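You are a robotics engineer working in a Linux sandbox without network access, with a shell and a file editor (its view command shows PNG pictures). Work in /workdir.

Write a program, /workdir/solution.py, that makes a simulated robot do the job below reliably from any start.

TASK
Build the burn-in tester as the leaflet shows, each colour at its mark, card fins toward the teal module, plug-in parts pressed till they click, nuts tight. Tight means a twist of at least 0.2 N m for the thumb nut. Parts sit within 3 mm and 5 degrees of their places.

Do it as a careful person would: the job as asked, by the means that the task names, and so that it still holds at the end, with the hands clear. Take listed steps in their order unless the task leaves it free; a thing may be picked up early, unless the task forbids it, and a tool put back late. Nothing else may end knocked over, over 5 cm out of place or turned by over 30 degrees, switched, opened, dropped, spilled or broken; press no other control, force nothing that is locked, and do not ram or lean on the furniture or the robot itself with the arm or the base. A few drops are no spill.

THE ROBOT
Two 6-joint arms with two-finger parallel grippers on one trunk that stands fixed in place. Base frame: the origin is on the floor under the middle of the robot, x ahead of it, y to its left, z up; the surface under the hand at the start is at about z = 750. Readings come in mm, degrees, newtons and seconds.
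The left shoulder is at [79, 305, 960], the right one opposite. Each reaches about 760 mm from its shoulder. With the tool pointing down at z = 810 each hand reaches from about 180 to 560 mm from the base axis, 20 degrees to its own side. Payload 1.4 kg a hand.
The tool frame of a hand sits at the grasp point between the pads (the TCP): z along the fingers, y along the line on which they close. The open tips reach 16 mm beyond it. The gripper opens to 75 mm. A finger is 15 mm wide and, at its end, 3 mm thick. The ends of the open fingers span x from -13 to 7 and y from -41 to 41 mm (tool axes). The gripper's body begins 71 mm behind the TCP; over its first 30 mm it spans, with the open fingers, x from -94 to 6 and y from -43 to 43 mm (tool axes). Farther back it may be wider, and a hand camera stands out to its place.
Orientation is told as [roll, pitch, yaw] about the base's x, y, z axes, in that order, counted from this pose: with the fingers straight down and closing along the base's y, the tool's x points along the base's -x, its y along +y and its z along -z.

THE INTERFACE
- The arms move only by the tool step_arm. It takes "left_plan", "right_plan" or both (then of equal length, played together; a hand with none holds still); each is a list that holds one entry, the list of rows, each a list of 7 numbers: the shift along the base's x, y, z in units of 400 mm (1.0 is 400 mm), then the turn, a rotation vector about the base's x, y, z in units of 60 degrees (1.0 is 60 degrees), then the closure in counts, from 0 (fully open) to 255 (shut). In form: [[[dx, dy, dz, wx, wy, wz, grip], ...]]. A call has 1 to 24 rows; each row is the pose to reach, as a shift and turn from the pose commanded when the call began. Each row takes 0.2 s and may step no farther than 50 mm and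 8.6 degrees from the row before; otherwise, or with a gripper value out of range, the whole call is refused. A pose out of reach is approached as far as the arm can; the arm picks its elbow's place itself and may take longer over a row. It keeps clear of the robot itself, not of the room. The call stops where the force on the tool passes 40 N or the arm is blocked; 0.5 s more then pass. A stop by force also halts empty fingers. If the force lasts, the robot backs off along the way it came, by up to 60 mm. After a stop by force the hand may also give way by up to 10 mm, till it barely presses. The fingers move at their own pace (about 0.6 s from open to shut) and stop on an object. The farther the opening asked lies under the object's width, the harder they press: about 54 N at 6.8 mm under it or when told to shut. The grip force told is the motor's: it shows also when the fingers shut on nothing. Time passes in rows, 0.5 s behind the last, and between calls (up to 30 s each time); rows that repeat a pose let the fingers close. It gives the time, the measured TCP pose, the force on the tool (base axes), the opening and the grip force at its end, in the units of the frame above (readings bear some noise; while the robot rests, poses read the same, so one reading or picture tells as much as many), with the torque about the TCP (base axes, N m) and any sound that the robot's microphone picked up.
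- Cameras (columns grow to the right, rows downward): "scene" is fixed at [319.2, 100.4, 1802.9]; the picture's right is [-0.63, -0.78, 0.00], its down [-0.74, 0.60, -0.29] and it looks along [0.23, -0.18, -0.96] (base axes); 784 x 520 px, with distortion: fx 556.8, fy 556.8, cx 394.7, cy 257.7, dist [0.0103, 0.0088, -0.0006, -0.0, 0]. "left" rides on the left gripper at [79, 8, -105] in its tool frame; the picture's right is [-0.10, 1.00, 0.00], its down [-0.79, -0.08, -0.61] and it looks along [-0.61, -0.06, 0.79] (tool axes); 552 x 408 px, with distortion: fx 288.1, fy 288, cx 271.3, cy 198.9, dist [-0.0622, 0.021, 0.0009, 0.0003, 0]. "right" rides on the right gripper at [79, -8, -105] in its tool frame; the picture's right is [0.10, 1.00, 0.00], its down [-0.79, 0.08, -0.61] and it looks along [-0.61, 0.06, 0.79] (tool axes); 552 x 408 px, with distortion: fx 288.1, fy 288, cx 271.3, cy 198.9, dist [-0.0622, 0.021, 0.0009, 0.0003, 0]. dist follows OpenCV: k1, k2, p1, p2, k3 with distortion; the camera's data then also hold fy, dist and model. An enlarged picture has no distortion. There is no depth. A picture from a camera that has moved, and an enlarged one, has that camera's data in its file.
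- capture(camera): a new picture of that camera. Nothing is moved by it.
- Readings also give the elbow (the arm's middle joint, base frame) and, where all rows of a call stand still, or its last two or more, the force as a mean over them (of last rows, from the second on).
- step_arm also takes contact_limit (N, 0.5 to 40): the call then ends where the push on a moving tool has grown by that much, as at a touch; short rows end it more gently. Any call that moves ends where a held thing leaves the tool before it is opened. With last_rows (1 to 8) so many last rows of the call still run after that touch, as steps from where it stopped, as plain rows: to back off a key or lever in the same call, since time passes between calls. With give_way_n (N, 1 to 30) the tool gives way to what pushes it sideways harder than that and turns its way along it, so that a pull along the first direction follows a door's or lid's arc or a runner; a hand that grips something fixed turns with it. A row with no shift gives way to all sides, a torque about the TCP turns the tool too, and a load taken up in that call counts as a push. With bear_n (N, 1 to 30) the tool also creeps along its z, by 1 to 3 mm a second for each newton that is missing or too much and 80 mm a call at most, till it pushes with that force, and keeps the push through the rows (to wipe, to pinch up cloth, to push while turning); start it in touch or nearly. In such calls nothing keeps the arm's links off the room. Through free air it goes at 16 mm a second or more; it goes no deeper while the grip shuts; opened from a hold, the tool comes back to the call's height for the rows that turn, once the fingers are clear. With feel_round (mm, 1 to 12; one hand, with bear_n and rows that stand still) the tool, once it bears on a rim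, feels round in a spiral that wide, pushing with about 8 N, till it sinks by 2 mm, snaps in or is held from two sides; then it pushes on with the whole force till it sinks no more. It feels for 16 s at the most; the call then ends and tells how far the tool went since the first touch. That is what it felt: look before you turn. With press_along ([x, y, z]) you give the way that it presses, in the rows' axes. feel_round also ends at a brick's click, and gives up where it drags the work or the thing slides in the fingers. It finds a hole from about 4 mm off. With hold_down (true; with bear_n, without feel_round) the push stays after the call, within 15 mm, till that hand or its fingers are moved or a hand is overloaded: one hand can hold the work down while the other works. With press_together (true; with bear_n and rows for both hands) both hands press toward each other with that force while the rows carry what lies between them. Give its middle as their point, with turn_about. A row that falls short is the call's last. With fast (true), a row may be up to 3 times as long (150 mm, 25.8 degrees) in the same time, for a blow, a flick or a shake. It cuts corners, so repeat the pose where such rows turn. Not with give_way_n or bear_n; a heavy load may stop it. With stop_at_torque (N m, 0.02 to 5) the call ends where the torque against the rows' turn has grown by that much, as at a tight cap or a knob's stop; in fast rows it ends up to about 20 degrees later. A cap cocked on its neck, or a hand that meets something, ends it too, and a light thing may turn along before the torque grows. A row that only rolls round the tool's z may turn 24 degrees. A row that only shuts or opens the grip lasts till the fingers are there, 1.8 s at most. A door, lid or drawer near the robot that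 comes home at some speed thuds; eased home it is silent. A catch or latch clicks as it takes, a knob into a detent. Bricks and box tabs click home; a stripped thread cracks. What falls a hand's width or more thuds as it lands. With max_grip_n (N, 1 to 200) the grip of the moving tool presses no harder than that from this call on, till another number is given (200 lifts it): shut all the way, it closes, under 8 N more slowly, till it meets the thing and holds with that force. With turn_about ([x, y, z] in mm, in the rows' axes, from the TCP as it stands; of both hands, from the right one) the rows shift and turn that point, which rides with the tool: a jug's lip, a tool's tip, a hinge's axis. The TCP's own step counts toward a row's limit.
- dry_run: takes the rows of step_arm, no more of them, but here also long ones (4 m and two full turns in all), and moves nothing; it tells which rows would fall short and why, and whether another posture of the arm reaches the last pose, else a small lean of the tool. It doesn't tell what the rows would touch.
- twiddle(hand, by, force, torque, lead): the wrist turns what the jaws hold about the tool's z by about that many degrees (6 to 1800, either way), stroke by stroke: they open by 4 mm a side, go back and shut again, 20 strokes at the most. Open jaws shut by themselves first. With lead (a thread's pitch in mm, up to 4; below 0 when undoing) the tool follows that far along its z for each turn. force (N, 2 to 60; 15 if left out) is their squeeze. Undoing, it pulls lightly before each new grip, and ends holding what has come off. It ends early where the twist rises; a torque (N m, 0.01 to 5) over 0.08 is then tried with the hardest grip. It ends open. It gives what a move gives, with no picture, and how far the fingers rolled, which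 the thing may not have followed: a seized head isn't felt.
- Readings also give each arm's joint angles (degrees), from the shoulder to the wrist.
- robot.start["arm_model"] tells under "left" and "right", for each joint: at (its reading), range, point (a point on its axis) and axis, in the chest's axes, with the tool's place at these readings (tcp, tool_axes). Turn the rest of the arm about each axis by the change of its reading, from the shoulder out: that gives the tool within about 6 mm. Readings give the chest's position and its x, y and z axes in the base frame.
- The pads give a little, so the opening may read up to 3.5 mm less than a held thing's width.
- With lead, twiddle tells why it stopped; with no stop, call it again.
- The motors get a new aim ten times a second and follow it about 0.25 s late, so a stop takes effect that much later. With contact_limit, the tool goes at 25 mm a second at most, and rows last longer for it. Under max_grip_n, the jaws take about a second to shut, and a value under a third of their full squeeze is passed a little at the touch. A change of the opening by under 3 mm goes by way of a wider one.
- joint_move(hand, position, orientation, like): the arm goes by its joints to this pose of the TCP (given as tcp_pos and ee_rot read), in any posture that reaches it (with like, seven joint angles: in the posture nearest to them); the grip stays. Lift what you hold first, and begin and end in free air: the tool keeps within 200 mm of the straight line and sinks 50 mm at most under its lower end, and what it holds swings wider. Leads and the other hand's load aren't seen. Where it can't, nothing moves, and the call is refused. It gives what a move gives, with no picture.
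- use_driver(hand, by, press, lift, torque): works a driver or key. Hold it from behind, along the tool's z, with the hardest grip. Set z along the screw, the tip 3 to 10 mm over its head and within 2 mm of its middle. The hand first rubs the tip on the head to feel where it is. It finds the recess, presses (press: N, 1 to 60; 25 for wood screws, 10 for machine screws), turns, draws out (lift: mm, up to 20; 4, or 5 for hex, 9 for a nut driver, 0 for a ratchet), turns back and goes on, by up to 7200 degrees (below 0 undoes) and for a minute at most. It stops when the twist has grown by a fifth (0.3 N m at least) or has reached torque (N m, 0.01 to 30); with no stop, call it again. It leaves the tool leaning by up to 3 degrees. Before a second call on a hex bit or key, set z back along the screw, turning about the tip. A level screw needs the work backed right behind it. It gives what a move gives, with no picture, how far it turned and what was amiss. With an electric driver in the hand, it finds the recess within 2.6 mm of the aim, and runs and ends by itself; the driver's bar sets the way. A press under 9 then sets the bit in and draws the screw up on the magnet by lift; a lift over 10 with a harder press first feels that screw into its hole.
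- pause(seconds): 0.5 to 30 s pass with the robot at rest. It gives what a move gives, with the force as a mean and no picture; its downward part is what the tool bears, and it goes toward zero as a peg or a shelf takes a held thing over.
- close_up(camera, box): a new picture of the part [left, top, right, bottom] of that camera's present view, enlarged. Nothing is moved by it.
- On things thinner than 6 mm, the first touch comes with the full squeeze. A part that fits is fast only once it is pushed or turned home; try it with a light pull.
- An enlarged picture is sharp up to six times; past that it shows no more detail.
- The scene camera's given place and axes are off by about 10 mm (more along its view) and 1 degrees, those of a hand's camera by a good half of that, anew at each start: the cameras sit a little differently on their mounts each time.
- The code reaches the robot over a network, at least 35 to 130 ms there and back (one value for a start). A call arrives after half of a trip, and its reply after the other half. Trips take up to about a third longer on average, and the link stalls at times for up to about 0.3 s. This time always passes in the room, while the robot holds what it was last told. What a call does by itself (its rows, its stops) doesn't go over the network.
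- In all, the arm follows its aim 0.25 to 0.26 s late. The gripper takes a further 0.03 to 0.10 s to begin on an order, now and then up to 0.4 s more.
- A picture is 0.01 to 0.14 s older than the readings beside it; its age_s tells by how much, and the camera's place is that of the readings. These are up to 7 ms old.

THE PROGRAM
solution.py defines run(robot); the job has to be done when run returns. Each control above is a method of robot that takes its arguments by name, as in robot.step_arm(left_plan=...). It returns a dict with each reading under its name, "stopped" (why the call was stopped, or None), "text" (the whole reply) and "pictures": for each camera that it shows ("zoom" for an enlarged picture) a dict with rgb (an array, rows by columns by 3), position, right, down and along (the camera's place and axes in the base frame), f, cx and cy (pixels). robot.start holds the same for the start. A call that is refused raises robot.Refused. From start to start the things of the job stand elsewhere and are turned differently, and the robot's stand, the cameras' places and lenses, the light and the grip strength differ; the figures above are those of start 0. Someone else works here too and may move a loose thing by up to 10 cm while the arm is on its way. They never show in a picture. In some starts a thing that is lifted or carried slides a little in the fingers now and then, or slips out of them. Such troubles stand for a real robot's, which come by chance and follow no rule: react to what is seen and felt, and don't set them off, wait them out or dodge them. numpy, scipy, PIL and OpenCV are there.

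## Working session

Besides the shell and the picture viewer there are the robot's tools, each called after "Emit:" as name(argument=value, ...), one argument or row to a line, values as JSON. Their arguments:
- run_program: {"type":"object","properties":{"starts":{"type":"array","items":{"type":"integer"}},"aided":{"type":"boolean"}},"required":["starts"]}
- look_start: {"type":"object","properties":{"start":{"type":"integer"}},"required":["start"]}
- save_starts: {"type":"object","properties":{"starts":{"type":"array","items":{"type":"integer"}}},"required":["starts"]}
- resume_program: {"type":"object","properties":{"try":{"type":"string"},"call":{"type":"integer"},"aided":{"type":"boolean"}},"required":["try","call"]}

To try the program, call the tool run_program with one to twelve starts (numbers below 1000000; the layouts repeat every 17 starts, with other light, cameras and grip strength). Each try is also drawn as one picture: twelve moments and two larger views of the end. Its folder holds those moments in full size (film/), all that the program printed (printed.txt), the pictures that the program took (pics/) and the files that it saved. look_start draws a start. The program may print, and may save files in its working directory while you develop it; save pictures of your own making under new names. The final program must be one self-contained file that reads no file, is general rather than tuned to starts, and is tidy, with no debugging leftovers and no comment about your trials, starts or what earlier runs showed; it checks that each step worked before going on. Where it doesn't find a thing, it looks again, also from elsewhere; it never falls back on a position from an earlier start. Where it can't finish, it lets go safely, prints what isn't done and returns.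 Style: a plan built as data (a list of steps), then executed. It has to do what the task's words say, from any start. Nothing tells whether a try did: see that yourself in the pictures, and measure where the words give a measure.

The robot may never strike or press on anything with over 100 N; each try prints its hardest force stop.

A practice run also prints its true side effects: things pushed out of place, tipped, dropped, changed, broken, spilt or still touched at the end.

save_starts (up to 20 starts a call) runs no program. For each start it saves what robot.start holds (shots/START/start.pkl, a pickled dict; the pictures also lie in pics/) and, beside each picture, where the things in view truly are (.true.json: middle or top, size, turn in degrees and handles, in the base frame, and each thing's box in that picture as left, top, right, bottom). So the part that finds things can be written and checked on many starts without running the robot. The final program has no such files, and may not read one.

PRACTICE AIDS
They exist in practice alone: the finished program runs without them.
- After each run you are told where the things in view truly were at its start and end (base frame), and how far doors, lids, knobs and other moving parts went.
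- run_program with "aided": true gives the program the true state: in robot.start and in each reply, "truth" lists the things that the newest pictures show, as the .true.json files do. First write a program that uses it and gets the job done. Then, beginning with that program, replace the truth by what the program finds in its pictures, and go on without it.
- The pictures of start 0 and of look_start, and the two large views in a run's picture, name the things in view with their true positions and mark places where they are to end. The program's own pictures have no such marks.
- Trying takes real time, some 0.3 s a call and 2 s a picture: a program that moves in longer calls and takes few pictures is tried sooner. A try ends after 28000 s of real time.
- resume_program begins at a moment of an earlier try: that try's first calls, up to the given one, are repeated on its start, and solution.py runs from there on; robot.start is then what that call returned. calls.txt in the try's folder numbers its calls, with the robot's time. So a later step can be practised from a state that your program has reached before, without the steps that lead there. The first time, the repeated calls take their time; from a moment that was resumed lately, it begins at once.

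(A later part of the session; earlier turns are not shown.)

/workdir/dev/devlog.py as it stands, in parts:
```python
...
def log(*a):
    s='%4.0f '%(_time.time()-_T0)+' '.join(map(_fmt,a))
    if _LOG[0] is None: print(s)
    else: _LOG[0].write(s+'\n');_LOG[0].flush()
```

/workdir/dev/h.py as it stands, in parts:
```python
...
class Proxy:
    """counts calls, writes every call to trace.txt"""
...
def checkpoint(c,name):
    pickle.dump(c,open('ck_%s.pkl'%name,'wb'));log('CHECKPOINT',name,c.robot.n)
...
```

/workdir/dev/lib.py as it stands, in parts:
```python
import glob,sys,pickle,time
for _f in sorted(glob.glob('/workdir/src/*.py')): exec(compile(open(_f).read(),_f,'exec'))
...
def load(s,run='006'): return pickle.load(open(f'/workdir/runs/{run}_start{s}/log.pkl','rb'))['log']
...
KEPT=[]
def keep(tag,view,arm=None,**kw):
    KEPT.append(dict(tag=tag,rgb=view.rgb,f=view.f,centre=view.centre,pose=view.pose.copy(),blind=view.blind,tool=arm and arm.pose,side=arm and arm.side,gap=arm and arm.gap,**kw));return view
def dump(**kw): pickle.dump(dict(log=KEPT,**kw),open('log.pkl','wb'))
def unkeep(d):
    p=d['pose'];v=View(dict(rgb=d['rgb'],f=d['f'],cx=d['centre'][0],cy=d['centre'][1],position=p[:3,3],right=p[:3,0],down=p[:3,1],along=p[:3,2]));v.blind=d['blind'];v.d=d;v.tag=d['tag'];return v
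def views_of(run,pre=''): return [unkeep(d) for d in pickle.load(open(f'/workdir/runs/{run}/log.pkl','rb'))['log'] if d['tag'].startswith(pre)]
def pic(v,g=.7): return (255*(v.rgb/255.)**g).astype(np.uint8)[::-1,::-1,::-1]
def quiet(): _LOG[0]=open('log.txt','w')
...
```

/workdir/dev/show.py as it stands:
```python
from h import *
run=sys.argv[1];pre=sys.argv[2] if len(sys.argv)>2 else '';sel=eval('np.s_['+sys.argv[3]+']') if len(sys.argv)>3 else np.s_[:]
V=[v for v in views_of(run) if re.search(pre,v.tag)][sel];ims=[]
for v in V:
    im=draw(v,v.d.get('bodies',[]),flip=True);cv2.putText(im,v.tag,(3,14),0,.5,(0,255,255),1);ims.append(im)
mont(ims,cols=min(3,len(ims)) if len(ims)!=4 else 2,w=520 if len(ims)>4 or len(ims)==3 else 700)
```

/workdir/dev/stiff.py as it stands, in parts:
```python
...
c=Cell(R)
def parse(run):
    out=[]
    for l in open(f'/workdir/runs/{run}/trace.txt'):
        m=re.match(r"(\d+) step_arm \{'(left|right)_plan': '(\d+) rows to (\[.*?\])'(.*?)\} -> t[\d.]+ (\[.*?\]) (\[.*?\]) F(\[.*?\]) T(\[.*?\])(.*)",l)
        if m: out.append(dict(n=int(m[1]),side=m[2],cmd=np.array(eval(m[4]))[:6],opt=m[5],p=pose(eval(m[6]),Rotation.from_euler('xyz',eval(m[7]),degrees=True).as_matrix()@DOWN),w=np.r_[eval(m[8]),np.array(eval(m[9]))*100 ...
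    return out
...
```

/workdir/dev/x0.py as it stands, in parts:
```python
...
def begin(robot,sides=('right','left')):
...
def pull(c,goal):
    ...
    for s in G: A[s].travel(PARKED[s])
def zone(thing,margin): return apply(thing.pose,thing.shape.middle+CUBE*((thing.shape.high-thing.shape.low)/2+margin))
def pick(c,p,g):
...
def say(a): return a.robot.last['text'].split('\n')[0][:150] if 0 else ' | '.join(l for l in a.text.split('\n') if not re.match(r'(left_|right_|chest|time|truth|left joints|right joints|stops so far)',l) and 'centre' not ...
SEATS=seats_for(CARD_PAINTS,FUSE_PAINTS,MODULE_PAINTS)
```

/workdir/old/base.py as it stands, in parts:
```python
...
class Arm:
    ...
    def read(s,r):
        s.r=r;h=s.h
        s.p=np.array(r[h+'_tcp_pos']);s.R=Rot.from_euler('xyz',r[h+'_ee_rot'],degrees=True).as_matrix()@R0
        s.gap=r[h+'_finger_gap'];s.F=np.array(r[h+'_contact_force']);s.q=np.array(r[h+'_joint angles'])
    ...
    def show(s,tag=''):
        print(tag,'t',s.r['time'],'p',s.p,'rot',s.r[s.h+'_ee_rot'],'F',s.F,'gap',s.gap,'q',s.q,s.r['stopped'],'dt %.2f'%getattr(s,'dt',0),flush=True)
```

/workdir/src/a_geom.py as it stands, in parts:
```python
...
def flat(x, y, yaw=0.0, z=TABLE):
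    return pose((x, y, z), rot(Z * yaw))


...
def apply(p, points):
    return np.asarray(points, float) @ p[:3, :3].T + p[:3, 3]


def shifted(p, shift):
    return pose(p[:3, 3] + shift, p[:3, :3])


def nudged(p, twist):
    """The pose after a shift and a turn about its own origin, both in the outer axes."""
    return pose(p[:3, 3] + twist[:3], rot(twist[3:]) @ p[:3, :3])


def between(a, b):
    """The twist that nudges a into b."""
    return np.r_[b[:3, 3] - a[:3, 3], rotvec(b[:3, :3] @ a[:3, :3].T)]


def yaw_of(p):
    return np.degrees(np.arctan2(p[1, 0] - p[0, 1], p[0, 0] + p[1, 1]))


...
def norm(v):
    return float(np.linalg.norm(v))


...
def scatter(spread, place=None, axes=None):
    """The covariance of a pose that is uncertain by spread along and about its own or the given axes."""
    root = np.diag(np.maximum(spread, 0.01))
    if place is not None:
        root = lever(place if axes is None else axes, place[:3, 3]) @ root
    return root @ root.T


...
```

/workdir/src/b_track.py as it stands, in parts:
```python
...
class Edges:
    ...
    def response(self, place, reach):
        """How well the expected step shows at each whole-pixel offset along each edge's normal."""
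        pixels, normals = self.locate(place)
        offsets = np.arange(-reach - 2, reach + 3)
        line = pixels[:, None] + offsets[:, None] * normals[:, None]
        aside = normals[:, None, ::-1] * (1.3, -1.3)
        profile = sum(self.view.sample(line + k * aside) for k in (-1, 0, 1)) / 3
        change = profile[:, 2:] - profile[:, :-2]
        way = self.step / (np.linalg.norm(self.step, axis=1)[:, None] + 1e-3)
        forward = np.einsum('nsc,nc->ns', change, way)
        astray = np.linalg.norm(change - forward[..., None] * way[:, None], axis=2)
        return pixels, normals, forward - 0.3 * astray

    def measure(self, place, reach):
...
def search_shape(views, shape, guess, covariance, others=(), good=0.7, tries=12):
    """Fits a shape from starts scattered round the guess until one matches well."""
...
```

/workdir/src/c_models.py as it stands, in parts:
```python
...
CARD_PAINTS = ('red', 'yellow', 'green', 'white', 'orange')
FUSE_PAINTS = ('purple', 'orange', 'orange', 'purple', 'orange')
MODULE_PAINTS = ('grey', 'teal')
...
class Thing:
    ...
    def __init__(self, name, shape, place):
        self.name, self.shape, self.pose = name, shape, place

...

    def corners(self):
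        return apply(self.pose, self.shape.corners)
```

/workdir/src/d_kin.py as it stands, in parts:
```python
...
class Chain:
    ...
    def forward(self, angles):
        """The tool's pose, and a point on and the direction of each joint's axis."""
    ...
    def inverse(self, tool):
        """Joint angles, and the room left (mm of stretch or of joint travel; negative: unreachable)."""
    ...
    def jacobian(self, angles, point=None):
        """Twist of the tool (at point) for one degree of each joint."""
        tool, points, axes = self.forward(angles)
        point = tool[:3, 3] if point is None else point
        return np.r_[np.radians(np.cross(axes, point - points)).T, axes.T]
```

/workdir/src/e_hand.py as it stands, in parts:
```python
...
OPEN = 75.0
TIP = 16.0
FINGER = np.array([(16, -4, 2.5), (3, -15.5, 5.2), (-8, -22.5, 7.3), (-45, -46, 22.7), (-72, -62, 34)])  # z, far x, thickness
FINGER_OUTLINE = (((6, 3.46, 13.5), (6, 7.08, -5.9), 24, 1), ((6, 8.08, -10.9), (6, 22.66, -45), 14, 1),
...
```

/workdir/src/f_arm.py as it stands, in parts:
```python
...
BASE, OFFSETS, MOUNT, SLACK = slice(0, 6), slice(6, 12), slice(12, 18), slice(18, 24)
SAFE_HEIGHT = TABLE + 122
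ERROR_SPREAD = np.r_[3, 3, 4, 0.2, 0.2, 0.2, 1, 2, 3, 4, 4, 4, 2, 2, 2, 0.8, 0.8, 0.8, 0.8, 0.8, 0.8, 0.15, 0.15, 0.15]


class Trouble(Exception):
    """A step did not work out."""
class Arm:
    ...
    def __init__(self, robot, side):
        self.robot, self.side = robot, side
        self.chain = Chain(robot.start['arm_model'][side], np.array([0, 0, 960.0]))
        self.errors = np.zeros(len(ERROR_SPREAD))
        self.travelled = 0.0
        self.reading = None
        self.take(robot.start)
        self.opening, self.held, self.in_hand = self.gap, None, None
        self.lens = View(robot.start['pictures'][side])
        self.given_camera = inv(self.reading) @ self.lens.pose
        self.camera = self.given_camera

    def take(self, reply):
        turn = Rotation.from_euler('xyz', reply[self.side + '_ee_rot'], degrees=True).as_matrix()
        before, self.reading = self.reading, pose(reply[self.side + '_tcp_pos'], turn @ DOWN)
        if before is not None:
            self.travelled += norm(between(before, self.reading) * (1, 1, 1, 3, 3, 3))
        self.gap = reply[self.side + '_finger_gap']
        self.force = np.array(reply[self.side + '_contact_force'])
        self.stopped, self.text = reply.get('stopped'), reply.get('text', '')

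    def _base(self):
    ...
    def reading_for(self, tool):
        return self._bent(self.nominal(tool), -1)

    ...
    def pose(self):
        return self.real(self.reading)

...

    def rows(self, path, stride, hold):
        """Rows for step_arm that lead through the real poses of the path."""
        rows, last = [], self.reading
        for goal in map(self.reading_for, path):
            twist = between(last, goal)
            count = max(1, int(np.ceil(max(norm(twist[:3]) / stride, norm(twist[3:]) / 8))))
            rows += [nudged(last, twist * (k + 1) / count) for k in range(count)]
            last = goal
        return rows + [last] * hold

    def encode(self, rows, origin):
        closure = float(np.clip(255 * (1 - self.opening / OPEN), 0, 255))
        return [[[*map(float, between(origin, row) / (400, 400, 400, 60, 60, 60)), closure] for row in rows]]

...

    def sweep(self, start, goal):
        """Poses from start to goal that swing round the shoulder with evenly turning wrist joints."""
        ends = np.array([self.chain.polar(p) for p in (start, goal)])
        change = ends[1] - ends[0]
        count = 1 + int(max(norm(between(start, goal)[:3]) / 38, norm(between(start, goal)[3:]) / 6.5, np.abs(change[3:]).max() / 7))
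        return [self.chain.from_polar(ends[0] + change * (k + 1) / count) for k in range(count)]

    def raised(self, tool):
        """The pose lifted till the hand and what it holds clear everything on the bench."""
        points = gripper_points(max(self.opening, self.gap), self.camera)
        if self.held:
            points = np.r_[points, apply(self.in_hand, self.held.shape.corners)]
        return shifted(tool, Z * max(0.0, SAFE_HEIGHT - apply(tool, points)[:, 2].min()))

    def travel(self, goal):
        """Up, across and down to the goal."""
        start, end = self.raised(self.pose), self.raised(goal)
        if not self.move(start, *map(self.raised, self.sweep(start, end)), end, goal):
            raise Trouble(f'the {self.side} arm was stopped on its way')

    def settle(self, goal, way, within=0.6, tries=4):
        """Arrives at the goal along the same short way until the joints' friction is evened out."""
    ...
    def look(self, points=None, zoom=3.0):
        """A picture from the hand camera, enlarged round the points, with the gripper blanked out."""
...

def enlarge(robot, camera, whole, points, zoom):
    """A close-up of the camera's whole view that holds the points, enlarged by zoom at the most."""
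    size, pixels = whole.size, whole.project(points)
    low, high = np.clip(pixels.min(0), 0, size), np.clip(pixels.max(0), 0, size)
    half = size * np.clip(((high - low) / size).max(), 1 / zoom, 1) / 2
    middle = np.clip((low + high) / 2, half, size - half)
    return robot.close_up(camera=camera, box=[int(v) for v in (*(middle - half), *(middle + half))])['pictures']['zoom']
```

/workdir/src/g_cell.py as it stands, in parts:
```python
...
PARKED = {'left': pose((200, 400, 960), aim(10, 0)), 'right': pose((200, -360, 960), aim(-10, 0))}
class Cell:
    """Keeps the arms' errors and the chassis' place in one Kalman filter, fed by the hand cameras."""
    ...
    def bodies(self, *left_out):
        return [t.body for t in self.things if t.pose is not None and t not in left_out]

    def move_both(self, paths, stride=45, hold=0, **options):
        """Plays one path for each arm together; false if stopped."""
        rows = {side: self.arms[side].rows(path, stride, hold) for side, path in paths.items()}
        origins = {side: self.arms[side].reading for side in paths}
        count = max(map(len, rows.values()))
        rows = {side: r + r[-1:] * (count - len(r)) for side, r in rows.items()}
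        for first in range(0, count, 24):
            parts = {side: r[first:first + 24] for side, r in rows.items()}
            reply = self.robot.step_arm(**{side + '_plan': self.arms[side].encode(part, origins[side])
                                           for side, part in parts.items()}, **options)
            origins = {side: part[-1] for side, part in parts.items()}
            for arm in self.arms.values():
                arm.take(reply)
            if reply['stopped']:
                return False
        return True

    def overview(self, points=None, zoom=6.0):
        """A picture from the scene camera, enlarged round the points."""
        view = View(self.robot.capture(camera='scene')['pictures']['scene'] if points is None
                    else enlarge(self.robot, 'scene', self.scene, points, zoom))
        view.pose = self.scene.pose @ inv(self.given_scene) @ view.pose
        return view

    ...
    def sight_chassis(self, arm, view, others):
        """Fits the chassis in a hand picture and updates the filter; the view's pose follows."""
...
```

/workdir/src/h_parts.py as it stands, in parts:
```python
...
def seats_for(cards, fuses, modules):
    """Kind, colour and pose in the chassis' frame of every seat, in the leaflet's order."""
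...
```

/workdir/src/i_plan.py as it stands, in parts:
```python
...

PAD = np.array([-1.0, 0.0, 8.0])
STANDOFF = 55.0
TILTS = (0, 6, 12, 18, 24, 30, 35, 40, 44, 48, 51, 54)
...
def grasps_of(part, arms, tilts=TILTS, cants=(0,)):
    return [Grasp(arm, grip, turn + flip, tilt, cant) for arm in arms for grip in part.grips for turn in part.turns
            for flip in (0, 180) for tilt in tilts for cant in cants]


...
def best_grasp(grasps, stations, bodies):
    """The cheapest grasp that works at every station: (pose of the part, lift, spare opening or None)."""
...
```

```bash
cd /workdir/dev; cat > /tmp/a.py <<'EOF'
import sys;sys.path.insert(0,'/workdir/dev')
from stiff import *
D=parse('009_start0');off=np.zeros(6)
for a,b in zip(D,D[1:]):
    if not(46<=b['n']<=58 or 72<=b['n']<=82): off=np.zeros(6);continue
    ch=c.arms[b['side']].chain;J=ch.jacobian(ch.inverse(b['p'])[0]);Jr=J.copy();Jr[3:]=np.radians(J[3:])
    off+=np.linalg.solve(J,b['cmd']-between(a['p'],b['p']))
    print(b['n'],off,-Jr.T@b['w']*57.3/1000,b['w'][:3])
EOF
python3 /tmp/a.py
```

```text
46 [-0.15  1.46  0.45 -1.09 -0.45  0.13] [-0.19  0.81  1.05  0.4   0.08 -0.03] [1.1 1.1 2.1]
48 [-0.09  1.16  1.05 -1.87 -0.6  -0.25] [-0.08  0.26  1.56  0.95  0.13 -0.02] [ 4.3  2.1 -1.3]
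50 [-0.14  0.96  1.21 -1.48 -0.92 -0.46] [-0.23 -0.04 -0.04 -0.02  0.15 -0.06] [-0.4  0.6 -0.1]
51 [-0.26  0.96  1.25 -1.46 -1.19 -0.51] [-0.32  0.05  0.13  0.08  0.16 -0.06] [-0.2  1.   0. ]
52 [-0.33  1.38  1.06 -1.51 -1.31 -0.52] [-0.1   0.44  0.3   0.03  0.11 -0.05] [-0.2  0.3  1.6]
53 [-0.1   1.58  1.28 -1.99 -1.17 -0.34] [ 0.03  0.37 -1.45 -1.04 -0.09  0.02] [-5.4 -2.5  4. ]
54 [-0.24  1.8   1.46 -2.36 -1.32 -0.37] [ 0.07  1.57  0.02 -0.4  -0.1   0.04] [-3.4 -1.9  6.7]
55 [-0.19  2.29  1.6  -2.98 -1.3  -0.31] [-0.22  1.87  0.31 -0.36  0.01 -0.02] [-3.6 -0.9  7.8]
56 [-0.15  2.71  1.74 -3.51 -1.24 -0.19] [ 0.    2.62  0.98 -0.14 -0.14 -0.01] [-2.9 -1.2 10. ]
57 [-0.2   2.81  1.98 -4.   -1.29 -0.27] [-0.16  2.32  0.31 -0.52 -0.13  0.1 ] [-4.3 -1.6 10. ]
58 [-0.26  2.42  1.8  -3.38 -1.42 -0.22] [-0.13  6.55  1.21 -0.95 -0.14  0.09] [-10.8  -5.   26.5]
72 [-0.11 -0.1   0.21 -0.23  0.01  0.03] [-0.14  0.49 -0.01 -0.32  0.06 -0.03] [-1.1  0.   1.6]
73 [-0.17 -0.07  0.3  -0.03 -0.    0.08] [-0.04  0.39  0.24  0.    0.07 -0.02] [0.2 0.2 0.9]
74 [-0.23 -0.29  0.63 -0.17 -0.08 -0.08] [-0.18  0.08 -0.07 -0.13  0.07  0.01] [-0.5  0.2  0.4]
75 [-0.14 -0.42  0.44 -0.25 -0.04 -0.19] [-0.01  0.91  1.51  1.04  0.   -0.08] [4.3 1.6 0.5]
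76 [-0.14 -0.24  0.72 -0.73 -0.04 -0.2 ] [-0.12  2.08  2.35  1.21  0.09 -0.08] [5.4 2.2 2.9]
77 [-0.14 -0.03  1.   -1.21 -0.04 -0.2 ] [ 0.07  2.35  2.34  1.02 -0.01 -0.1 ] [5.  1.7 3.8]
78 [-0.11  0.77  0.3  -0.87  0.01 -0.16] [ 0.25  2.2   2.06  0.81 -0.02 -0.08] [4.2 1.  3.8]
79 [-0.12  0.99  0.53 -1.32  0.   -0.17] [ 0.08  1.53  0.69 -0.24  0.01 -0.04] [ 0.  -0.1  3.9]
80 [-0.11  1.26  0.69 -1.65 -0.03 -0.16] [-0.27  3.02  2.15  0.4   0.17 -0.11] [2.7 1.7 6.3]
81 [-0.1   1.46  0.98 -2.1   0.06 -0.15] [ 0.24  3.77  2.62  0.45  0.04 -0.04] [3.5 0.7 7.9]
82 [-0.05  0.98  0.29 -0.39  0.07 -0.09] [-0.07  7.83  2.53 -1.9   0.13  0.07] [-5.4 -1.8 20.6]
```

```bash
cd /workdir; cat > solution.py <<'EOF'
import sys;sys.path.insert(0,'/workdir/dev')
from x0 import *
def run(robot):
    quiet();c=Cell(Proxy(robot));A=c.arms;D=[];rng=np.random.default_rng(0)
    for x,y,yaw,tilt in((330,130,-20,10),(470,180,0,20),(620,220,10,45),(380,420,30,15)):
        G={s:pose((x,k*y,900),aim(k*yaw,tilt)) for s,k in(('left',1),('right',-1))}
        c.move_both({s:A[s].sweep(A[s].pose,G[s]) for s in A});q0={s:A[s].chain.inverse(A[s].reading)[0] for s in A};cmd={s:A[s].reading for s in A}
        seq=[np.ones(6)*v for v in(3,-3,3,3.3,3,2.5,2,1.5,1,0.5,0,-1,-3,-3.3,-2,-1,0,1)]
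        for d in seq:
            kw={};d=d*(1,1,-1,1,1,1)
            for s,a in A.items():
                new=a.chain.forward(q0[s]+d)[0];tw=between(cmd[s],new);n=int(max(norm(tw[:3])/20,norm(tw[3:])/3))+1
                kw[s+'_plan']=a.encode([nudged(cmd[s],tw*(k+1)/n) for k in range(n)]+[new],cmd[s]);cmd[s]=new
            r=c.robot.step_arm(**kw)
            for s,a in A.items(): a.take(r);D.append((x,s,q0[s]+d,a.chain.inverse(a.reading)[0],np.r_[a.force,r[s+'_torque']]))
    pickle.dump(D,open('fr.pkl','wb'))
EOF
```

```text
(no output)
```

Emit:
run_program(
  starts=[0,3],
)

```text
start 0: the program ran to its end; ended at 85 s after 76 calls; force stops 0; side effects: none; picture: runs/010_start0/film.png
truly, at the start (base frame, mm): retaining bar middle [696.0, -336.0, 766.0], turned -83.0 degrees; fan cartridge middle [590.0, 283.0, 784.0], turned -56.0 degrees; fan cartridge middle [643.0, 203.0, 784.0], turned -56.0 degrees; plug-in relay middle [554.0, -280.0, 767.0], turned -127.0 degrees; plug-in relay middle [562.0, -387.0, 767.0], turned -125.0 degrees; power module middle [614.0, -304.0, 763.0], turned -98.0 degrees; network module middle [619.0, -240.0, 763.0], turned -76.0 degrees; red computer card middle [474.0, 170.0, 786.0], turned -90.0 degrees; yellow computer card middle [473.0, 106.0, 786.0], turned -90.0 degrees; green computer card middle [474.0, 234.0, 786.0], turned -90.0 degrees; white computer card middle [473.0, 138.0, 786.0], turned -90.0 degrees; orange computer card middle [474.0, 202.0, 786.0], turned -90.0 degrees; purple blade fuse middle [479.0, -288.0, 764.0], turned -109.0 degrees; orange blade fuse middle [491.0, -254.0, 764.0], turned -109.0 degrees; orange blade fuse middle [467.0, -322.0, 764.0], turned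 -109.0 degrees; purple blade fuse middle [444.0, -391.0, 764.0], turned -109.0 degrees
truly, at the end (base frame, mm): retaining bar middle [696.0, -336.0, 766.0], turned -83.0 degrees; fan cartridge middle [590.0, 283.0, 784.0], turned -56.0 degrees; fan cartridge middle [643.0, 203.0, 784.0], turned -56.0 degrees; plug-in relay middle [554.0, -280.0, 767.0], turned -127.0 degrees; plug-in relay middle [562.0, -387.0, 767.0], turned -125.0 degrees; power module middle [614.0, -304.0, 763.0], turned -98.0 degrees; network module middle [619.0, -240.0, 763.0], turned -76.0 degrees; red computer card middle [474.0, 170.0, 786.0], turned -90.0 degrees; yellow computer card middle [473.0, 106.0, 786.0], turned -90.0 degrees; green computer card middle [474.0, 234.0, 786.0], turned -90.0 degrees; white computer card middle [473.0, 138.0, 786.0], turned -90.0 degrees; orange computer card middle [474.0, 202.0, 786.0], turned -90.0 degrees; purple blade fuse middle [479.0, -288.0, 764.0], turned -109.0 degrees; orange blade fuse middle [491.0, -254.0, 764.0], turned -109.0 degrees; orange blade fuse middle [467.0, -322.0, 764.0], turned -109.0 degrees; purple blade fuse middle [444.0, -391.0, 764.0], turned -109.0 degrees

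start 3: the program ran to its end; ended at 81 s after 76 calls; force stops 0; side effects: none; picture: runs/010_start3/film.png
truly, at the start (base frame, mm): retaining bar middle [653.0, -340.0, 766.0], turned -87.0 degrees; fan cartridge middle [693.0, 201.0, 784.0], turned -95.0 degrees; fan cartridge middle [684.0, 106.0, 784.0], turned -95.0 degrees; plug-in relay middle [545.0, -410.0, 767.0], turned -63.0 degrees; plug-in relay middle [695.0, -491.0, 767.0], turned -97.0 degrees; power module middle [582.0, -343.0, 763.0], turned -82.0 degrees; network module middle [575.0, -286.0, 763.0], turned -102.0 degrees; red computer card middle [539.0, 189.0, 786.0], turned -97.0 degrees; yellow computer card middle [531.0, 126.0, 786.0], turned -97.0 degrees; green computer card middle [546.0, 253.0, 786.0], turned -97.0 degrees; white computer card middle [535.0, 157.0, 786.0], turned -97.0 degrees; orange computer card middle [543.0, 221.0, 786.0], turned -97.0 degrees; purple blade fuse middle [455.0, -319.0, 764.0], turned -91.0 degrees; orange blade fuse middle [456.0, -283.0, 764.0], turned -91.0 degrees; orange blade fuse middle [455.0, -355.0, 764.0], turned -91.0 degrees; purple blade fuse middle [454.0, -427.0, 764.0], turned -91.0 degrees
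truly, at the end (base frame, mm): retaining bar middle [653.0, -340.0, 766.0], turned -87.0 degrees; fan cartridge middle [693.0, 201.0, 784.0], turned -95.0 degrees; fan cartridge middle [684.0, 106.0, 784.0], turned -95.0 degrees; plug-in relay middle [545.0, -410.0, 767.0], turned -63.0 degrees; plug-in relay middle [695.0, -491.0, 767.0], turned -97.0 degrees; power module middle [582.0, -343.0, 763.0], turned -82.0 degrees; network module middle [575.0, -286.0, 763.0], turned -102.0 degrees; red computer card middle [539.0, 189.0, 786.0], turned -97.0 degrees; yellow computer card middle [531.0, 126.0, 786.0], turned -97.0 degrees; green computer card middle [546.0, 253.0, 786.0], turned -97.0 degrees; white computer card middle [535.0, 157.0, 786.0], turned -97.0 degrees; orange computer card middle [543.0, 221.0, 786.0], turned -97.0 degrees; purple blade fuse middle [455.0, -319.0, 764.0], turned -91.0 degrees; orange blade fuse middle [456.0, -283.0, 764.0], turned -91.0 degrees; orange blade fuse middle [455.0, -355.0, 764.0], turned -91.0 degrees; purple blade fuse middle [454.0, -427.0, 764.0], turned -91.0 degrees
```

```bash
cd /workdir/dev; cat > /tmp/a.py <<'EOF'
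import sys;sys.path.insert(0,'/workdir/dev')
from h import *
sg=np.array((1,1,-1,1,1,1))
for s in(0,3):
    D=pickle.load(open(f'/workdir/runs/010_start{s}/fr.pkl','rb'))
    for side in('left','right'):
      for x in(330,470,620,380):
        E=[d for d in D if d[0]==x and d[1]==side];o=np.array([(d[2]-d[3])*sg for d in E])
        print(s,side,x,'width',(o[[2,3,17]].mean(0)-o[[1,12,13]].mean(0)),'mid',(o[[2,3,17]].mean(0)+o[[1,12,13]].mean(0))/2*sg)
        if (s,side,x)==(0,'right',470):
            for d,oo in zip(E,o): print('   ',round((d[2]-E[0][2])[0]+3,1),oo,(d[3]-E[0][3])*sg,d[4])
EOF
python3 /tmp/a.py
```

```text
0 left 330 width [0.35 0.75 0.57 0.6  0.6  0.43] mid [ 0.05 -0.05  0.26 -0.48 -0.14  0.11]
0 left 470 width [0.34 0.56 0.27 0.35 0.6  0.64] mid [-0.09 -0.14 -0.28  0.53 -0.29 -0.55]
0 left 620 width [0.24 0.93 0.49 0.49 0.53 0.48] mid [ 0.03 -0.58  0.24  0.56 -0.19 -0.01]
0 left 380 width [0.44 0.65 0.57 0.45 0.49 0.46] mid [ 0.39 -0.07 -0.    0.05  0.15  0.41]
0 right 330 width [0.47 0.69 0.61 0.4  0.75 0.73] mid [ 0.24 -0.42  0.61 -0.2  -0.23  0.37]
0 right 470 width [0.33 0.59 0.39 0.4  0.7  0.43] mid [-0.48  0.08  0.26 -0.47 -0.48 -0.78]
    3.0 [-0.3   0.25 -0.04  0.04 -0.2  -0.32] [ 0.  0. -0.  0.  0.  0.] [-1.2  -0.8   0.6   0.02  0.02  0.02]
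    -3.0 [-0.48 -0.13 -0.14 -0.36 -0.63 -0.77] [-5.82 -5.62 -5.9  -5.6  -5.57 -5.55] [ 0.1   0.   -0.4  -0.06 -0.05 -0.1 ]
    3.0 [-0.25  0.18 -0.25 -0.34 -0.27 -0.49] [-0.05  0.08  0.21  0.38  0.07  0.17] [-4.   -2.5  -0.7   0.03 -0.05  0.03]
    3.3 [-0.2   0.46 -0.06 -0.25  0.02 -0.34] [0.2  0.09 0.32 0.59 0.08 0.32] [-1.5  -0.8  -0.3   0.03  0.    0.06]
    3.0 [-0.45  0.17 -0.37 -0.56 -0.27 -0.6 ] [0.15 0.08 0.33 0.6  0.07 0.28] [-1.8  -1.   -1.    0.02 -0.01 -0.01]
    2.5 [-0.62 -0.09 -0.21 -0.44 -0.55 -0.86] [-0.18 -0.15 -0.33 -0.01 -0.15  0.04] [ 1.4   1.2   0.8  -0.02  0.04  0.01]
    2.0 [-0.61 -0.56 -0.72 -0.93 -0.89 -1.15] [-0.69 -0.19 -0.31 -0.03 -0.31 -0.17] [ 1.6   1.3  -0.4  -0.01 -0.01 -0.04]
    1.5 [-0.62 -0.36 -0.58 -0.82 -0.75 -0.92] [-1.17 -0.89 -0.96 -0.64 -0.95 -0.9 ] [ 0.9  -0.1   0.4  -0.02  0.02 -0.02]
    1.0 [-0.51 -0.36 -0.76 -0.86 -0.62 -1.05] [-1.78 -1.39 -1.28 -1.1  -1.58 -1.27] [ 7.5   3.9   0.3  -0.06  0.04 -0.09]
    0.5 [-0.56 -0.3  -0.54 -0.72 -0.62 -1.16] [-2.24 -1.95 -2.   -1.73 -2.08 -1.66] [ 2.1   0.6   0.7  -0.04  0.02 -0.04]
    0.0 [-0.52 -0.32 -0.73 -0.86 -0.47 -1.1 ] [-2.78 -2.43 -2.31 -2.09 -2.73 -2.22] [ 1.8   0.6   1.1  -0.07 -0.02 -0.07]
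    -1.0 [-0.62 -0.3  -0.46 -0.54 -0.63 -0.86] [-3.68 -3.45 -3.57 -3.42 -3.57 -3.45] [6.   1.2  1.5  0.03 0.06 0.09]
    -3.0 [-0.82 -0.37 -0.75 -0.93 -1.06 -1.2 ] [-5.48 -5.38 -5.29 -5.03 -5.14 -5.12] [ 1.6   1.    0.2  -0.03 -0.03  0.  ]
    -3.3 [-0.64 -0.16 -0.48 -0.73 -0.77 -1.02] [-5.95 -5.89 -5.85 -5.52 -5.73 -5.6 ] [-4.1  -0.7  -1.1  -0.01 -0.07 -0.05]
    -2.0 [-0.45  0.66  0.23 -0.15 -0.43 -0.71] [-4.85 -5.4  -5.27 -4.81 -4.77 -4.61] [-2.4  -0.8  -0.7   0.   -0.03  0.05]
    -1.0 [-0.33  0.47  0.06 -0.42 -0.04 -0.65] [-3.97 -4.22 -4.09 -3.54 -4.16 -3.67] [-3.5  -1.3   0.    0.04  0.01  0.05]
    0.0 [-0.45  0.51  0.05 -0.34 -0.3  -0.7 ] [-2.84 -3.26 -3.09 -2.61 -2.9  -2.62] [ 0.1   0.4  -0.4   0.02 -0.05  0.  ]
    1.0 [-0.48  0.49  0.12 -0.24 -0.13 -0.87] [-1.81 -2.23 -2.16 -1.71 -2.07 -1.45] [-1.   -1.1   0.7  -0.01  0.02  0.07]
0 right 620 width [0.29 0.67 0.35 0.39 0.63 0.29] mid [-0.1  -0.34 -0.19  0.12 -0.51 -0.01]
0 right 380 width [0.35 0.81 0.78 0.75 0.69 0.74] mid [ 0.14  0.   -0.23  0.18  0.28  0.23]
3 left 330 width [0.28 0.55 0.55 0.54 0.55 0.28] mid [-0.22 -0.14 -0.27  0.19 -0.21 -0.45]
3 left 470 width [0.34 0.67 0.38 0.46 0.57 0.4 ] mid [ 0.33 -0.38  0.57 -0.22 -0.1  -0.02]
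3 left 620 width [0.33 0.9  0.67 0.69 0.45 0.43] mid [ 0.24 -0.15 -0.03  0.39 -0.28  0.13]
3 left 380 width [0.32 0.66 0.55 0.49 0.68 0.26] mid [-0.21  0.17 -0.16 -0.31 -0.12 -0.16]
3 right 330 width [0.44 0.61 0.42 0.3  0.54 0.54] mid [ 0.1  -0.27  0.27 -0.06 -0.12 -0.04]
3 right 470 width [0.24 0.6  0.23 0.26 0.33 0.13] mid [-0.3  -0.38 -0.24  0.45 -0.39 -0.58]
3 right 620 width [0.39 1.05 0.86 0.51 0.68 0.38] mid [ 0.29 -0.06 -0.17  0.21  0.02 -0.07]
3 right 380 width [0.51 0.75 0.71 0.74 0.71 0.67] mid [-0.2   0.05 -0.04  0.1   0.12 -0.12]
```

```bash
cd /workdir
python3 - <<'EOF'
s=open('/workdir/src/f_arm.py').read()
a=s.index("    def rows(self");b=s.index("    def sweep(self")
s=s[:a]+'''    def commands(self, path, stride):
        """Poses to command, from the present one on, that lead through the path in spite of the joints' friction."""
        last, angles = self.reading, self.chain.inverse(self.reading)[0]
        self.lead = np.clip(self.lead + self.aimed - angles, -1.5 * FRICTION, 1.5 * FRICTION)
        self.aimed, commands = angles, [nudged(last, self.chain.jacobian(angles) @ self.lead)]
        for goal in map(self.reading_for, path):
            twist = between(last, goal)
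            count = max(1, int(np.ceil(max(norm(twist[:3]) / stride, norm(twist[3:]) / 7))))
            for row in (nudged(last, twist * (k + 1) / count) for k in range(count)):
                angles = self.chain.inverse(row)[0]
                self.lead, self.aimed = np.clip(self.lead + 2 * (angles - self.aimed), -FRICTION, FRICTION), angles
                commands.append(nudged(row, self.chain.jacobian(angles) @ self.lead))
            last = goal
        return commands

    def encode(self, commands):
        closure = float(np.clip(255 * (1 - self.opening / OPEN), 0, 255))
        return [[[*map(float, between(commands[0], c) / (400, 400, 400, 60, 60, 60)), closure] for c in commands[1:]]]

    def move(self, *path, stride=STRIDE, hold=0, **options):
        """Follows the path in straight lines; false if the call was stopped on the way."""
        return play({self: self.commands(path, stride)}, hold, **options)

    def shove(self, twist, rows, hold=0, **options):
        """Shifts the command by the twist, whether or not the hand can follow."""
        return play({self: [nudged(self.reading, twist * k / rows) for k in range(rows + 1)]}, hold, **options)

    def give(self, force):
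        """The twist by which the soft joints yield to a force at the pads."""
        angles = self.chain.inverse(self.reading)[0]
        torques = np.degrees(self.chain.jacobian(angles, apply(self.reading, PAD))[:3].T @ force)
        return self.chain.jacobian(angles) @ (torques / STIFFNESS)

    def grip(self, opening, **options):
        self.opening = opening
        return self.shove(np.zeros(6), 1, **options)

'''+s[b:]
s=s.replace("""        self.take(robot.start)
""","""        self.take(robot.start)
        self.aimed, self.lead = self.chain.inverse(self.reading)[0], np.zeros(6)
""")
s=s.replace("SAFE_HEIGHT = TABLE + 122\n","""SAFE_HEIGHT = TABLE + 122
STRIDE = 38.0
FRICTION = np.array([0.17, 0.35, 0.27, 0.25, 0.28, 0.22])  # degrees by which a moving joint trails its command
STIFFNESS = np.array([1400, 1400, 1400, 260, 180, 180])  # N mm per degree
""")
s=s.replace("def enlarge(",'''def play(commands, hold=0, **options):
    """Sends each arm's commands, all arms together; false if a call was stopped."""
    count = max(map(len, commands.values())) + hold
    commands = {arm: c + c[-1:] * (count - len(c)) for arm, c in commands.items()}
    for first in range(0, count - 1, 24):
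        plans = {arm.side + '_plan': arm.encode(c[first:first + 25]) for arm, c in commands.items()}
        reply = next(iter(commands)).robot.step_arm(**plans, **options)
        for arm in commands:
            arm.take(reply)
        if reply['stopped']:
            return False
    return True


def move_together(paths, stride=STRIDE):
    return play({arm: arm.commands(path, stride) for arm, path in paths.items()})


def enlarge(''')
s=s.replace("""        self.stopped, self.text = reply.get('stopped'), reply.get('text', '')
""","""        self.text = reply.get('text', '')
        self.clicks += 'snap' in self.text
        if reply.get('stopped'):
            self.aimed, self.lead = self.chain.inverse(self.reading)[0], np.zeros(6)
""").replace("        self.travelled = 0.0\n        self.reading","        self.travelled, self.clicks = 0.0, 0\n        self.reading")
s=s.replace("norm(between(start, goal)[:3]) / 38, norm(between(start, goal)[3:]) / 6.5","norm(between(start, goal)[:3]) / 33, norm(between(start, goal)[3:]) / 6")
open('/workdir/src/f_arm.py','w').write(s)

s=open('/workdir/src/g_cell.py').read()
a=s.index("    def move_both");b=s.index("    def overview")
s=s[:a]+s[b:]
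open('/workdir/src/g_cell.py','w').write(s)

s=open('/workdir/src/i_plan.py').read().replace("PAD = np.array([-1.0, 0.0, 8.0])\n","")
open('/workdir/src/i_plan.py','w').write(s)
s=open('/workdir/src/e_hand.py').read().replace("TIP = 16.0\n","PAD = np.array([0.0, 0.0, 8.0])\n")
open('/workdir/src/e_hand.py','w').write(s)

s=open('/workdir/src/b_track.py').read()
s=s.replace("""        return pixels, normals, forward - 0.3 * astray
""","""        vague = np.linalg.norm(self.step, axis=1)[:, None] < 8
        return pixels, normals, np.where(vague, np.linalg.norm(change, axis=2), forward - 0.3 * astray)
""")
open('/workdir/src/b_track.py','w').write(s)
s=open('/workdir/src/c_models.py').read()
s=s.replace("""    def corners(self):
        return apply(self.pose, self.shape.corners)
""","""    def corners(self, margin=0.0):
        return apply(self.pose, self.shape.middle + CUBE * ((self.shape.high - self.shape.low) / 2 + margin))
""")
open('/workdir/src/c_models.py','w').write(s)
s=open('/workdir/dev/x0.py').read()
s=s[:s.index("def zone")]+"SEATS=seats_for(CARD_PAINTS,FUSE_PAINTS,MODULE_PAINTS)\ndef both(c,paths,**k): return move_together({c.arms[s]:p for s,p in paths.items()},**k)\n"
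s=s.replace("c.move_both(","both(c,")
open('/workdir/dev/x0.py','w').write(s)
s=open('/workdir/dev/lib.py').read()
s=s.replace("def keep(tag,view,arm=None,**kw):\n","def keep(tag,view,arm=None,**kw):\n    os.makedirs('kept',exist_ok=True)\n").replace("import glob,","import os,glob,")
s=s.replace("**kw));return view","**kw));pickle.dump(KEPT[-1],open('kept/%03d.pkl'%(len(KEPT)-1),'wb'));KEPT[-1]=None;return view")
s=s.replace("for d in pickle.load(open(f'/workdir/runs/{run}/log.pkl','rb'))['log'] if","for d in (pickle.load(open(f,'rb')) for f in sorted(glob.glob(f'/workdir/runs/{run}/kept/*.pkl'))) if")
open('/workdir/dev/lib.py','w').write(s)
EOF
cat > src/k_skills.py <<'EOF'


# ---------------------------------------------------------------- picking and placing

RESTING = (4, 4, 1.2, 0.4, 0.4, 3)


def upright(place, height):
    """The pose without its lean, kept in place at that height."""
    level = rot(Z * yaw_of(place))
    return pose(apply(place, Z * height) - Z * height, level)


def inspect(cell, arm, part):
    """Measures a resting part with the hand camera; its holder and neighbours there follow."""
    lean = 2.0 if part.kind in ('card', 'fuse') else 0.0
    for margin, doubt in ((16, 1), (45, 3)):
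        view = arm.look(part.corners(margin))
        covariance = scatter(np.multiply(RESTING, (doubt, doubt, 1, 1, 1, doubt))) + scatter((0, 0, 0, lean, lean / 2, 0), part.pose)
        fit = search_shape([view], part.shape, part.pose, covariance, cell.bodies(part))
        log('inspect', part.name, arm.side, fit.share, fit.count, between(part.pose, fit.pose))
        keep('inspect ' + part.name, view, arm, bodies=[(part.shape, fit.pose)], guess=part.pose, others=cell.bodies(part))
        if fit.share > 0.5:
            place = upright(fit.pose, part.grips[0][1])
            for thing in cell.things:
                if part.holder and part.holder in (thing, thing.holder) and thing is not part:
                    thing.pose = place @ inv(part.pose) @ thing.pose
            part.pose = place
            return
    raise Trouble(f'the {part.name} is not where it was')


def pick(cell, part, grasp):
    """Looks at the part, takes it and lifts it clear."""
    arm = grasp.arm
    arm.opening = grasp.opening
    arm.travel(part.pose @ grasp.pose @ pose(-Z * STANDOFF))
    inspect(cell, arm, part)
    goal = part.pose @ grasp.pose
    arm.move(goal @ pose(-Z * 45), goal @ pose(-Z * 28), stride=15)
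    log(' near', between(goal @ pose(-Z * 28), arm.pose))
    arm.move(goal @ pose(-Z * 20), goal, stride=10)
    log(' at', between(goal, arm.pose))
    arm.settle(goal, 5 * goal[:3, 2], 1.3, 2)
    arm.grip(0)
    log(' gripped', between(goal, arm.pose), arm.gap)
    if not -3.5 < arm.gap - grasp.width < 1.5:
        raise Trouble(f'the fingers missed the {part.name}')
    nominal = inv(grasp.pose)
    slide = (apply(inv(arm.pose) @ part.pose @ grasp.pose, PAD) - PAD) * (1, 0, 1)
    arm.held, arm.in_hand = part, shifted(nominal, slide)
    part.pose, part.holder = None, None
    arm.move(shifted(arm.pose, Z * 28), stride=7)


def view_held(cell, arm, seat):
    """One picture that shows how the part lies in the hand and where its seat is."""
    part = arm.held
    guess = arm.pose @ arm.in_hand
    view = arm.look(np.r_[apply(guess, part.shape.corners), apply(cell.chassis.pose @ seat, CUBE * (45, 45, 5))], 2.2)
    guess, pads = arm.pose @ arm.in_hand, arm.pose @ pose(PAD)
    fit = search_shape([view], part.shape, guess, scatter((0.8, 0.3, 0.8, 0.3, 0.4, 0.3), guess, pads), cell.bodies())
    log(' in hand', fit.share, fit.count, between(arm.in_hand, inv(arm.pose) @ fit.pose))
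    arm.in_hand = inv(arm.pose) @ fit.pose
    found = cell.sight_chassis(arm, view, cell.bodies(cell.chassis) + [(part.shape, fit.pose)])
    keep('held ' + part.name, view, arm, bodies=[(part.shape, arm.pose @ arm.in_hand), cell.chassis.body], guess=guess, others=cell.bodies(cell.chassis))
    return found


def offset_from(cell, arm, seat):
    """The twist from its seat to the part in the hand, in the chassis' axes."""
    return between(seat, inv(cell.chassis.pose) @ arm.pose @ arm.in_hand)


def over_seat(cell, arm, seat, height):
    return shifted(cell.chassis.pose @ seat @ inv(arm.in_hand), Z * height)


def line_up(cell, arm, seat):
    """Brings the part in the hand to just above its seat."""
    entry = arm.held.entry
    arm.travel(arm.raised(over_seat(cell, arm, seat, entry)))
    view_held(cell, arm, seat)
    arm.move(arm.raised(over_seat(cell, arm, seat, entry)), over_seat(cell, arm, seat, entry + 9), stride=20)
    log(' low', offset_from(cell, arm, seat))
    view_held(cell, arm, seat)
    arm.settle(over_seat(cell, arm, seat, entry + 3), -Z * 6)
    log(' settled', offset_from(cell, arm, seat))


def press_home(cell, arm, seat):
    """Lowers the part into its socket and presses harder and harder; true once it clicks."""
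    clicks, start = arm.clicks, arm.reading
    height = offset_from(cell, arm, seat)[2]
    if height > 12:
        arm.move(over_seat(cell, arm, seat, height - 12), stride=3)
        log(' in', offset_from(cell, arm, seat), arm.force)
        if height > 25:
            arm.move(over_seat(cell, arm, seat, 10), stride=4)
            log(' in', offset_from(cell, arm, seat), arm.force)
    goal = over_seat(cell, arm, seat, 0)
    arm.move(goal, stride=3)
    log(' down', offset_from(cell, arm, seat), arm.force, arm.clicks - clicks)
    load = np.zeros(6)
    for force in (8, 7, 7, 7):
        more = arm.give(-Z * force)
        last = arm.clicks > clicks
        load = load + more if arm.shove(more, 3) else np.zeros(6)
        log(' press', offset_from(cell, arm, seat), arm.force, arm.clicks - clicks)
        if last or arm.clicks > clicks and force == 7:
            break
    load += between(arm.reading, arm.reading_for(goal))
    arm.shove(-load, 3)
    arm.aimed = arm.chain.inverse(arm.reading)[0]
    log(' unloaded', offset_from(cell, arm, seat), arm.force)
    return arm.clicks > clicks


def let_go(arm, width, spare=7):
    part, place = arm.held, arm.pose @ arm.in_hand
    arm.grip(min(OPEN, width + spare))
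    arm.held, part.pose = None, place
    log(' opened', between(place, arm.pose @ arm.in_hand))
    arm.move(arm.pose @ pose(-Z * 20), arm.pose @ pose(-Z * STANDOFF), stride=14)


def check_seated(cell, arm, part, seat):
    """How the part sits, measured from where the hand is."""
    part.pose = cell.chassis.pose @ seat
    view = arm.look(part.corners(30), 2.2)
    cell.sight_chassis(arm, view, cell.bodies(cell.chassis))
    part.pose = cell.chassis.pose @ seat
    fit = search_shape([view], part.shape, part.pose, scatter((0.5, 0.5, 2, 2, 2, 1)), cell.bodies(part))
    log(' SEATED', part.name, fit.share, between(part.pose, fit.pose))
    keep('seated ' + part.name, view, arm, bodies=[(part.shape, fit.pose), cell.chassis.body], guess=part.pose, others=cell.bodies(cell.chassis, part))
EOF
sed -i 's/self.name, self.shape, self.pose = name, shape, place/self.name, self.shape, self.pose, self.holder = name, shape, place, None/' src/c_models.py
cat >> dev/x0.py <<'EOF'
def choose(c,kind,paint,seat):
    A=list(c.arms.values());goal=c.chassis.pose@seat
    R=[(p,*best_grasp(grasps_of(p,A),[(p.pose,25,None),(goal,p.entry+25,7)],c.bodies(p))) for p in c.parts if p.kind==kind and p.paint==paint and p.seat is None]
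    return min(R,key=lambda r:r[2])[:2]
def do(c,k):
    kind,paint,seat=SEATS[k];p,g=choose(c,kind,paint,seat)
    if g is None: log('NO GRASP',k,kind);return
    a=g.arm;log('== ',k,p.name,a.side,g.width,g.tilt)
    for o in c.arms.values():
        if o is not a and norm(between(o.pose,PARKED[o.side])[:3])>30: o.travel(PARKED[o.side])
    pick(c,p,g);line_up(c,a,seat);ok=press_home(c,a,seat);let_go(a,g.width);p.seat=seat;check_seated(c,a,p,seat)
    for q in c.parts:
        if q.seat is not None: q.pose=c.chassis.pose@q.seat
    T=[t for t in c.robot.truth if norm(np.array(t['centre'])-apply(p.pose,p.shape.middle))<22]
    log(' RESULT',ok,[(t['name'],t['centre'],t['yaw'],t['tilt']) for t in T])
EOF
cat > solution.py <<'EOF'
import sys;sys.path.insert(0,'/workdir/dev')
from x0 import *
def run(robot):
    quiet()
    c=begin(robot);A=c.arms;B=c.chassis.pose
    pull(c,flat(400,-40));checkpoint(c,'pulled')
    for k in range(16):
        do(c,k);checkpoint(c,'%d'%k)
EOF
```

```text
(no output)
```

Emit:
run_program(
  starts=[0],
  aided=true,
)

```text
start 0: the program crashed; ended at 588 s after 338 calls; force stops 1, the hardest at 40 N; side effects: br strip is still touched; picture: runs/011_start0/film.png
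truly, at the start (base frame, mm): retaining bar middle [696.0, -336.0, 766.0], turned -83.0 degrees; fan cartridge middle [590.0, 283.0, 784.0], turned -56.0 degrees; fan cartridge middle [643.0, 203.0, 784.0], turned -56.0 degrees; plug-in relay middle [554.0, -280.0, 767.0], turned -127.0 degrees; plug-in relay middle [562.0, -387.0, 767.0], turned -125.0 degrees; power module middle [614.0, -304.0, 763.0], turned -98.0 degrees; network module middle [619.0, -240.0, 763.0], turned -76.0 degrees; red computer card middle [474.0, 170.0, 786.0], turned -90.0 degrees; yellow computer card middle [473.0, 106.0, 786.0], turned -90.0 degrees; green computer card middle [474.0, 234.0, 786.0], turned -90.0 degrees; white computer card middle [473.0, 138.0, 786.0], turned -90.0 degrees; orange computer card middle [474.0, 202.0, 786.0], turned -90.0 degrees; purple blade fuse middle [479.0, -288.0, 764.0], turned -109.0 degrees; orange blade fuse middle [491.0, -254.0, 764.0], turned -109.0 degrees; orange blade fuse middle [467.0, -322.0, 764.0], turned -109.0 degrees; purple blade fuse middle [444.0, -391.0, 764.0], turned -109.0 degrees
truly, at the end (base frame, mm): retaining bar middle [696.0, -336.0, 766.0], turned -83.0 degrees; fan cartridge middle [539.0, -91.0, 757.0], turned -92.0 degrees; fan cartridge middle [481.0, -7.0, 793.0], turned -87.0 degrees; plug-in relay middle [466.0, 63.0, 780.0], turned -87.0 degrees; plug-in relay middle [474.0, -149.0, 780.0], turned -88.0 degrees; power module middle [362.0, 59.0, 776.0], turned -87.0 degrees; network module middle [371.0, -153.0, 776.0], turned -88.0 degrees; red computer card middle [408.0, 14.0, 789.0], turned -114.0 degrees; yellow computer card middle [422.0, -17.0, 810.0], turned -97.0 degrees; green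 computer card middle [423.0, -43.0, 810.0], turned -98.0 degrees; white computer card middle [424.0, -65.0, 809.0], turned -103.0 degrees; orange computer card middle [437.0, -104.0, 790.0], turned -112.0 degrees; purple blade fuse middle [351.0, 4.0, 774.0], turned -89.0 degrees; orange blade fuse middle [485.0, -252.0, 764.0], turned -106.0 degrees; orange blade fuse middle [463.0, -321.0, 764.0], turned -108.0 degrees; thumb nut middle [768.0, -102.0, 757.0], turned -93.0 degrees
Traceback (most recent call last):
  File "solution.py", line 8, in run
    do(c,k);checkpoint(c,'%d'%k)
    ~~^^^^^
  File "/workdir/dev/x0.py", line 53, in do
    pick(c,p,g);line_up(c,a,seat);ok=press_home(c,a,seat);let_go(a,g.width);p.seat=seat;check_seated(c,a,p,seat)
    ~~~~^^^^^^^
  File "/workdir/src/k_skills.py", line 48, in pick
    raise Trouble(f'the fingers missed the {part.name}')
lib.Trouble: the fingers missed the orange fuse
```

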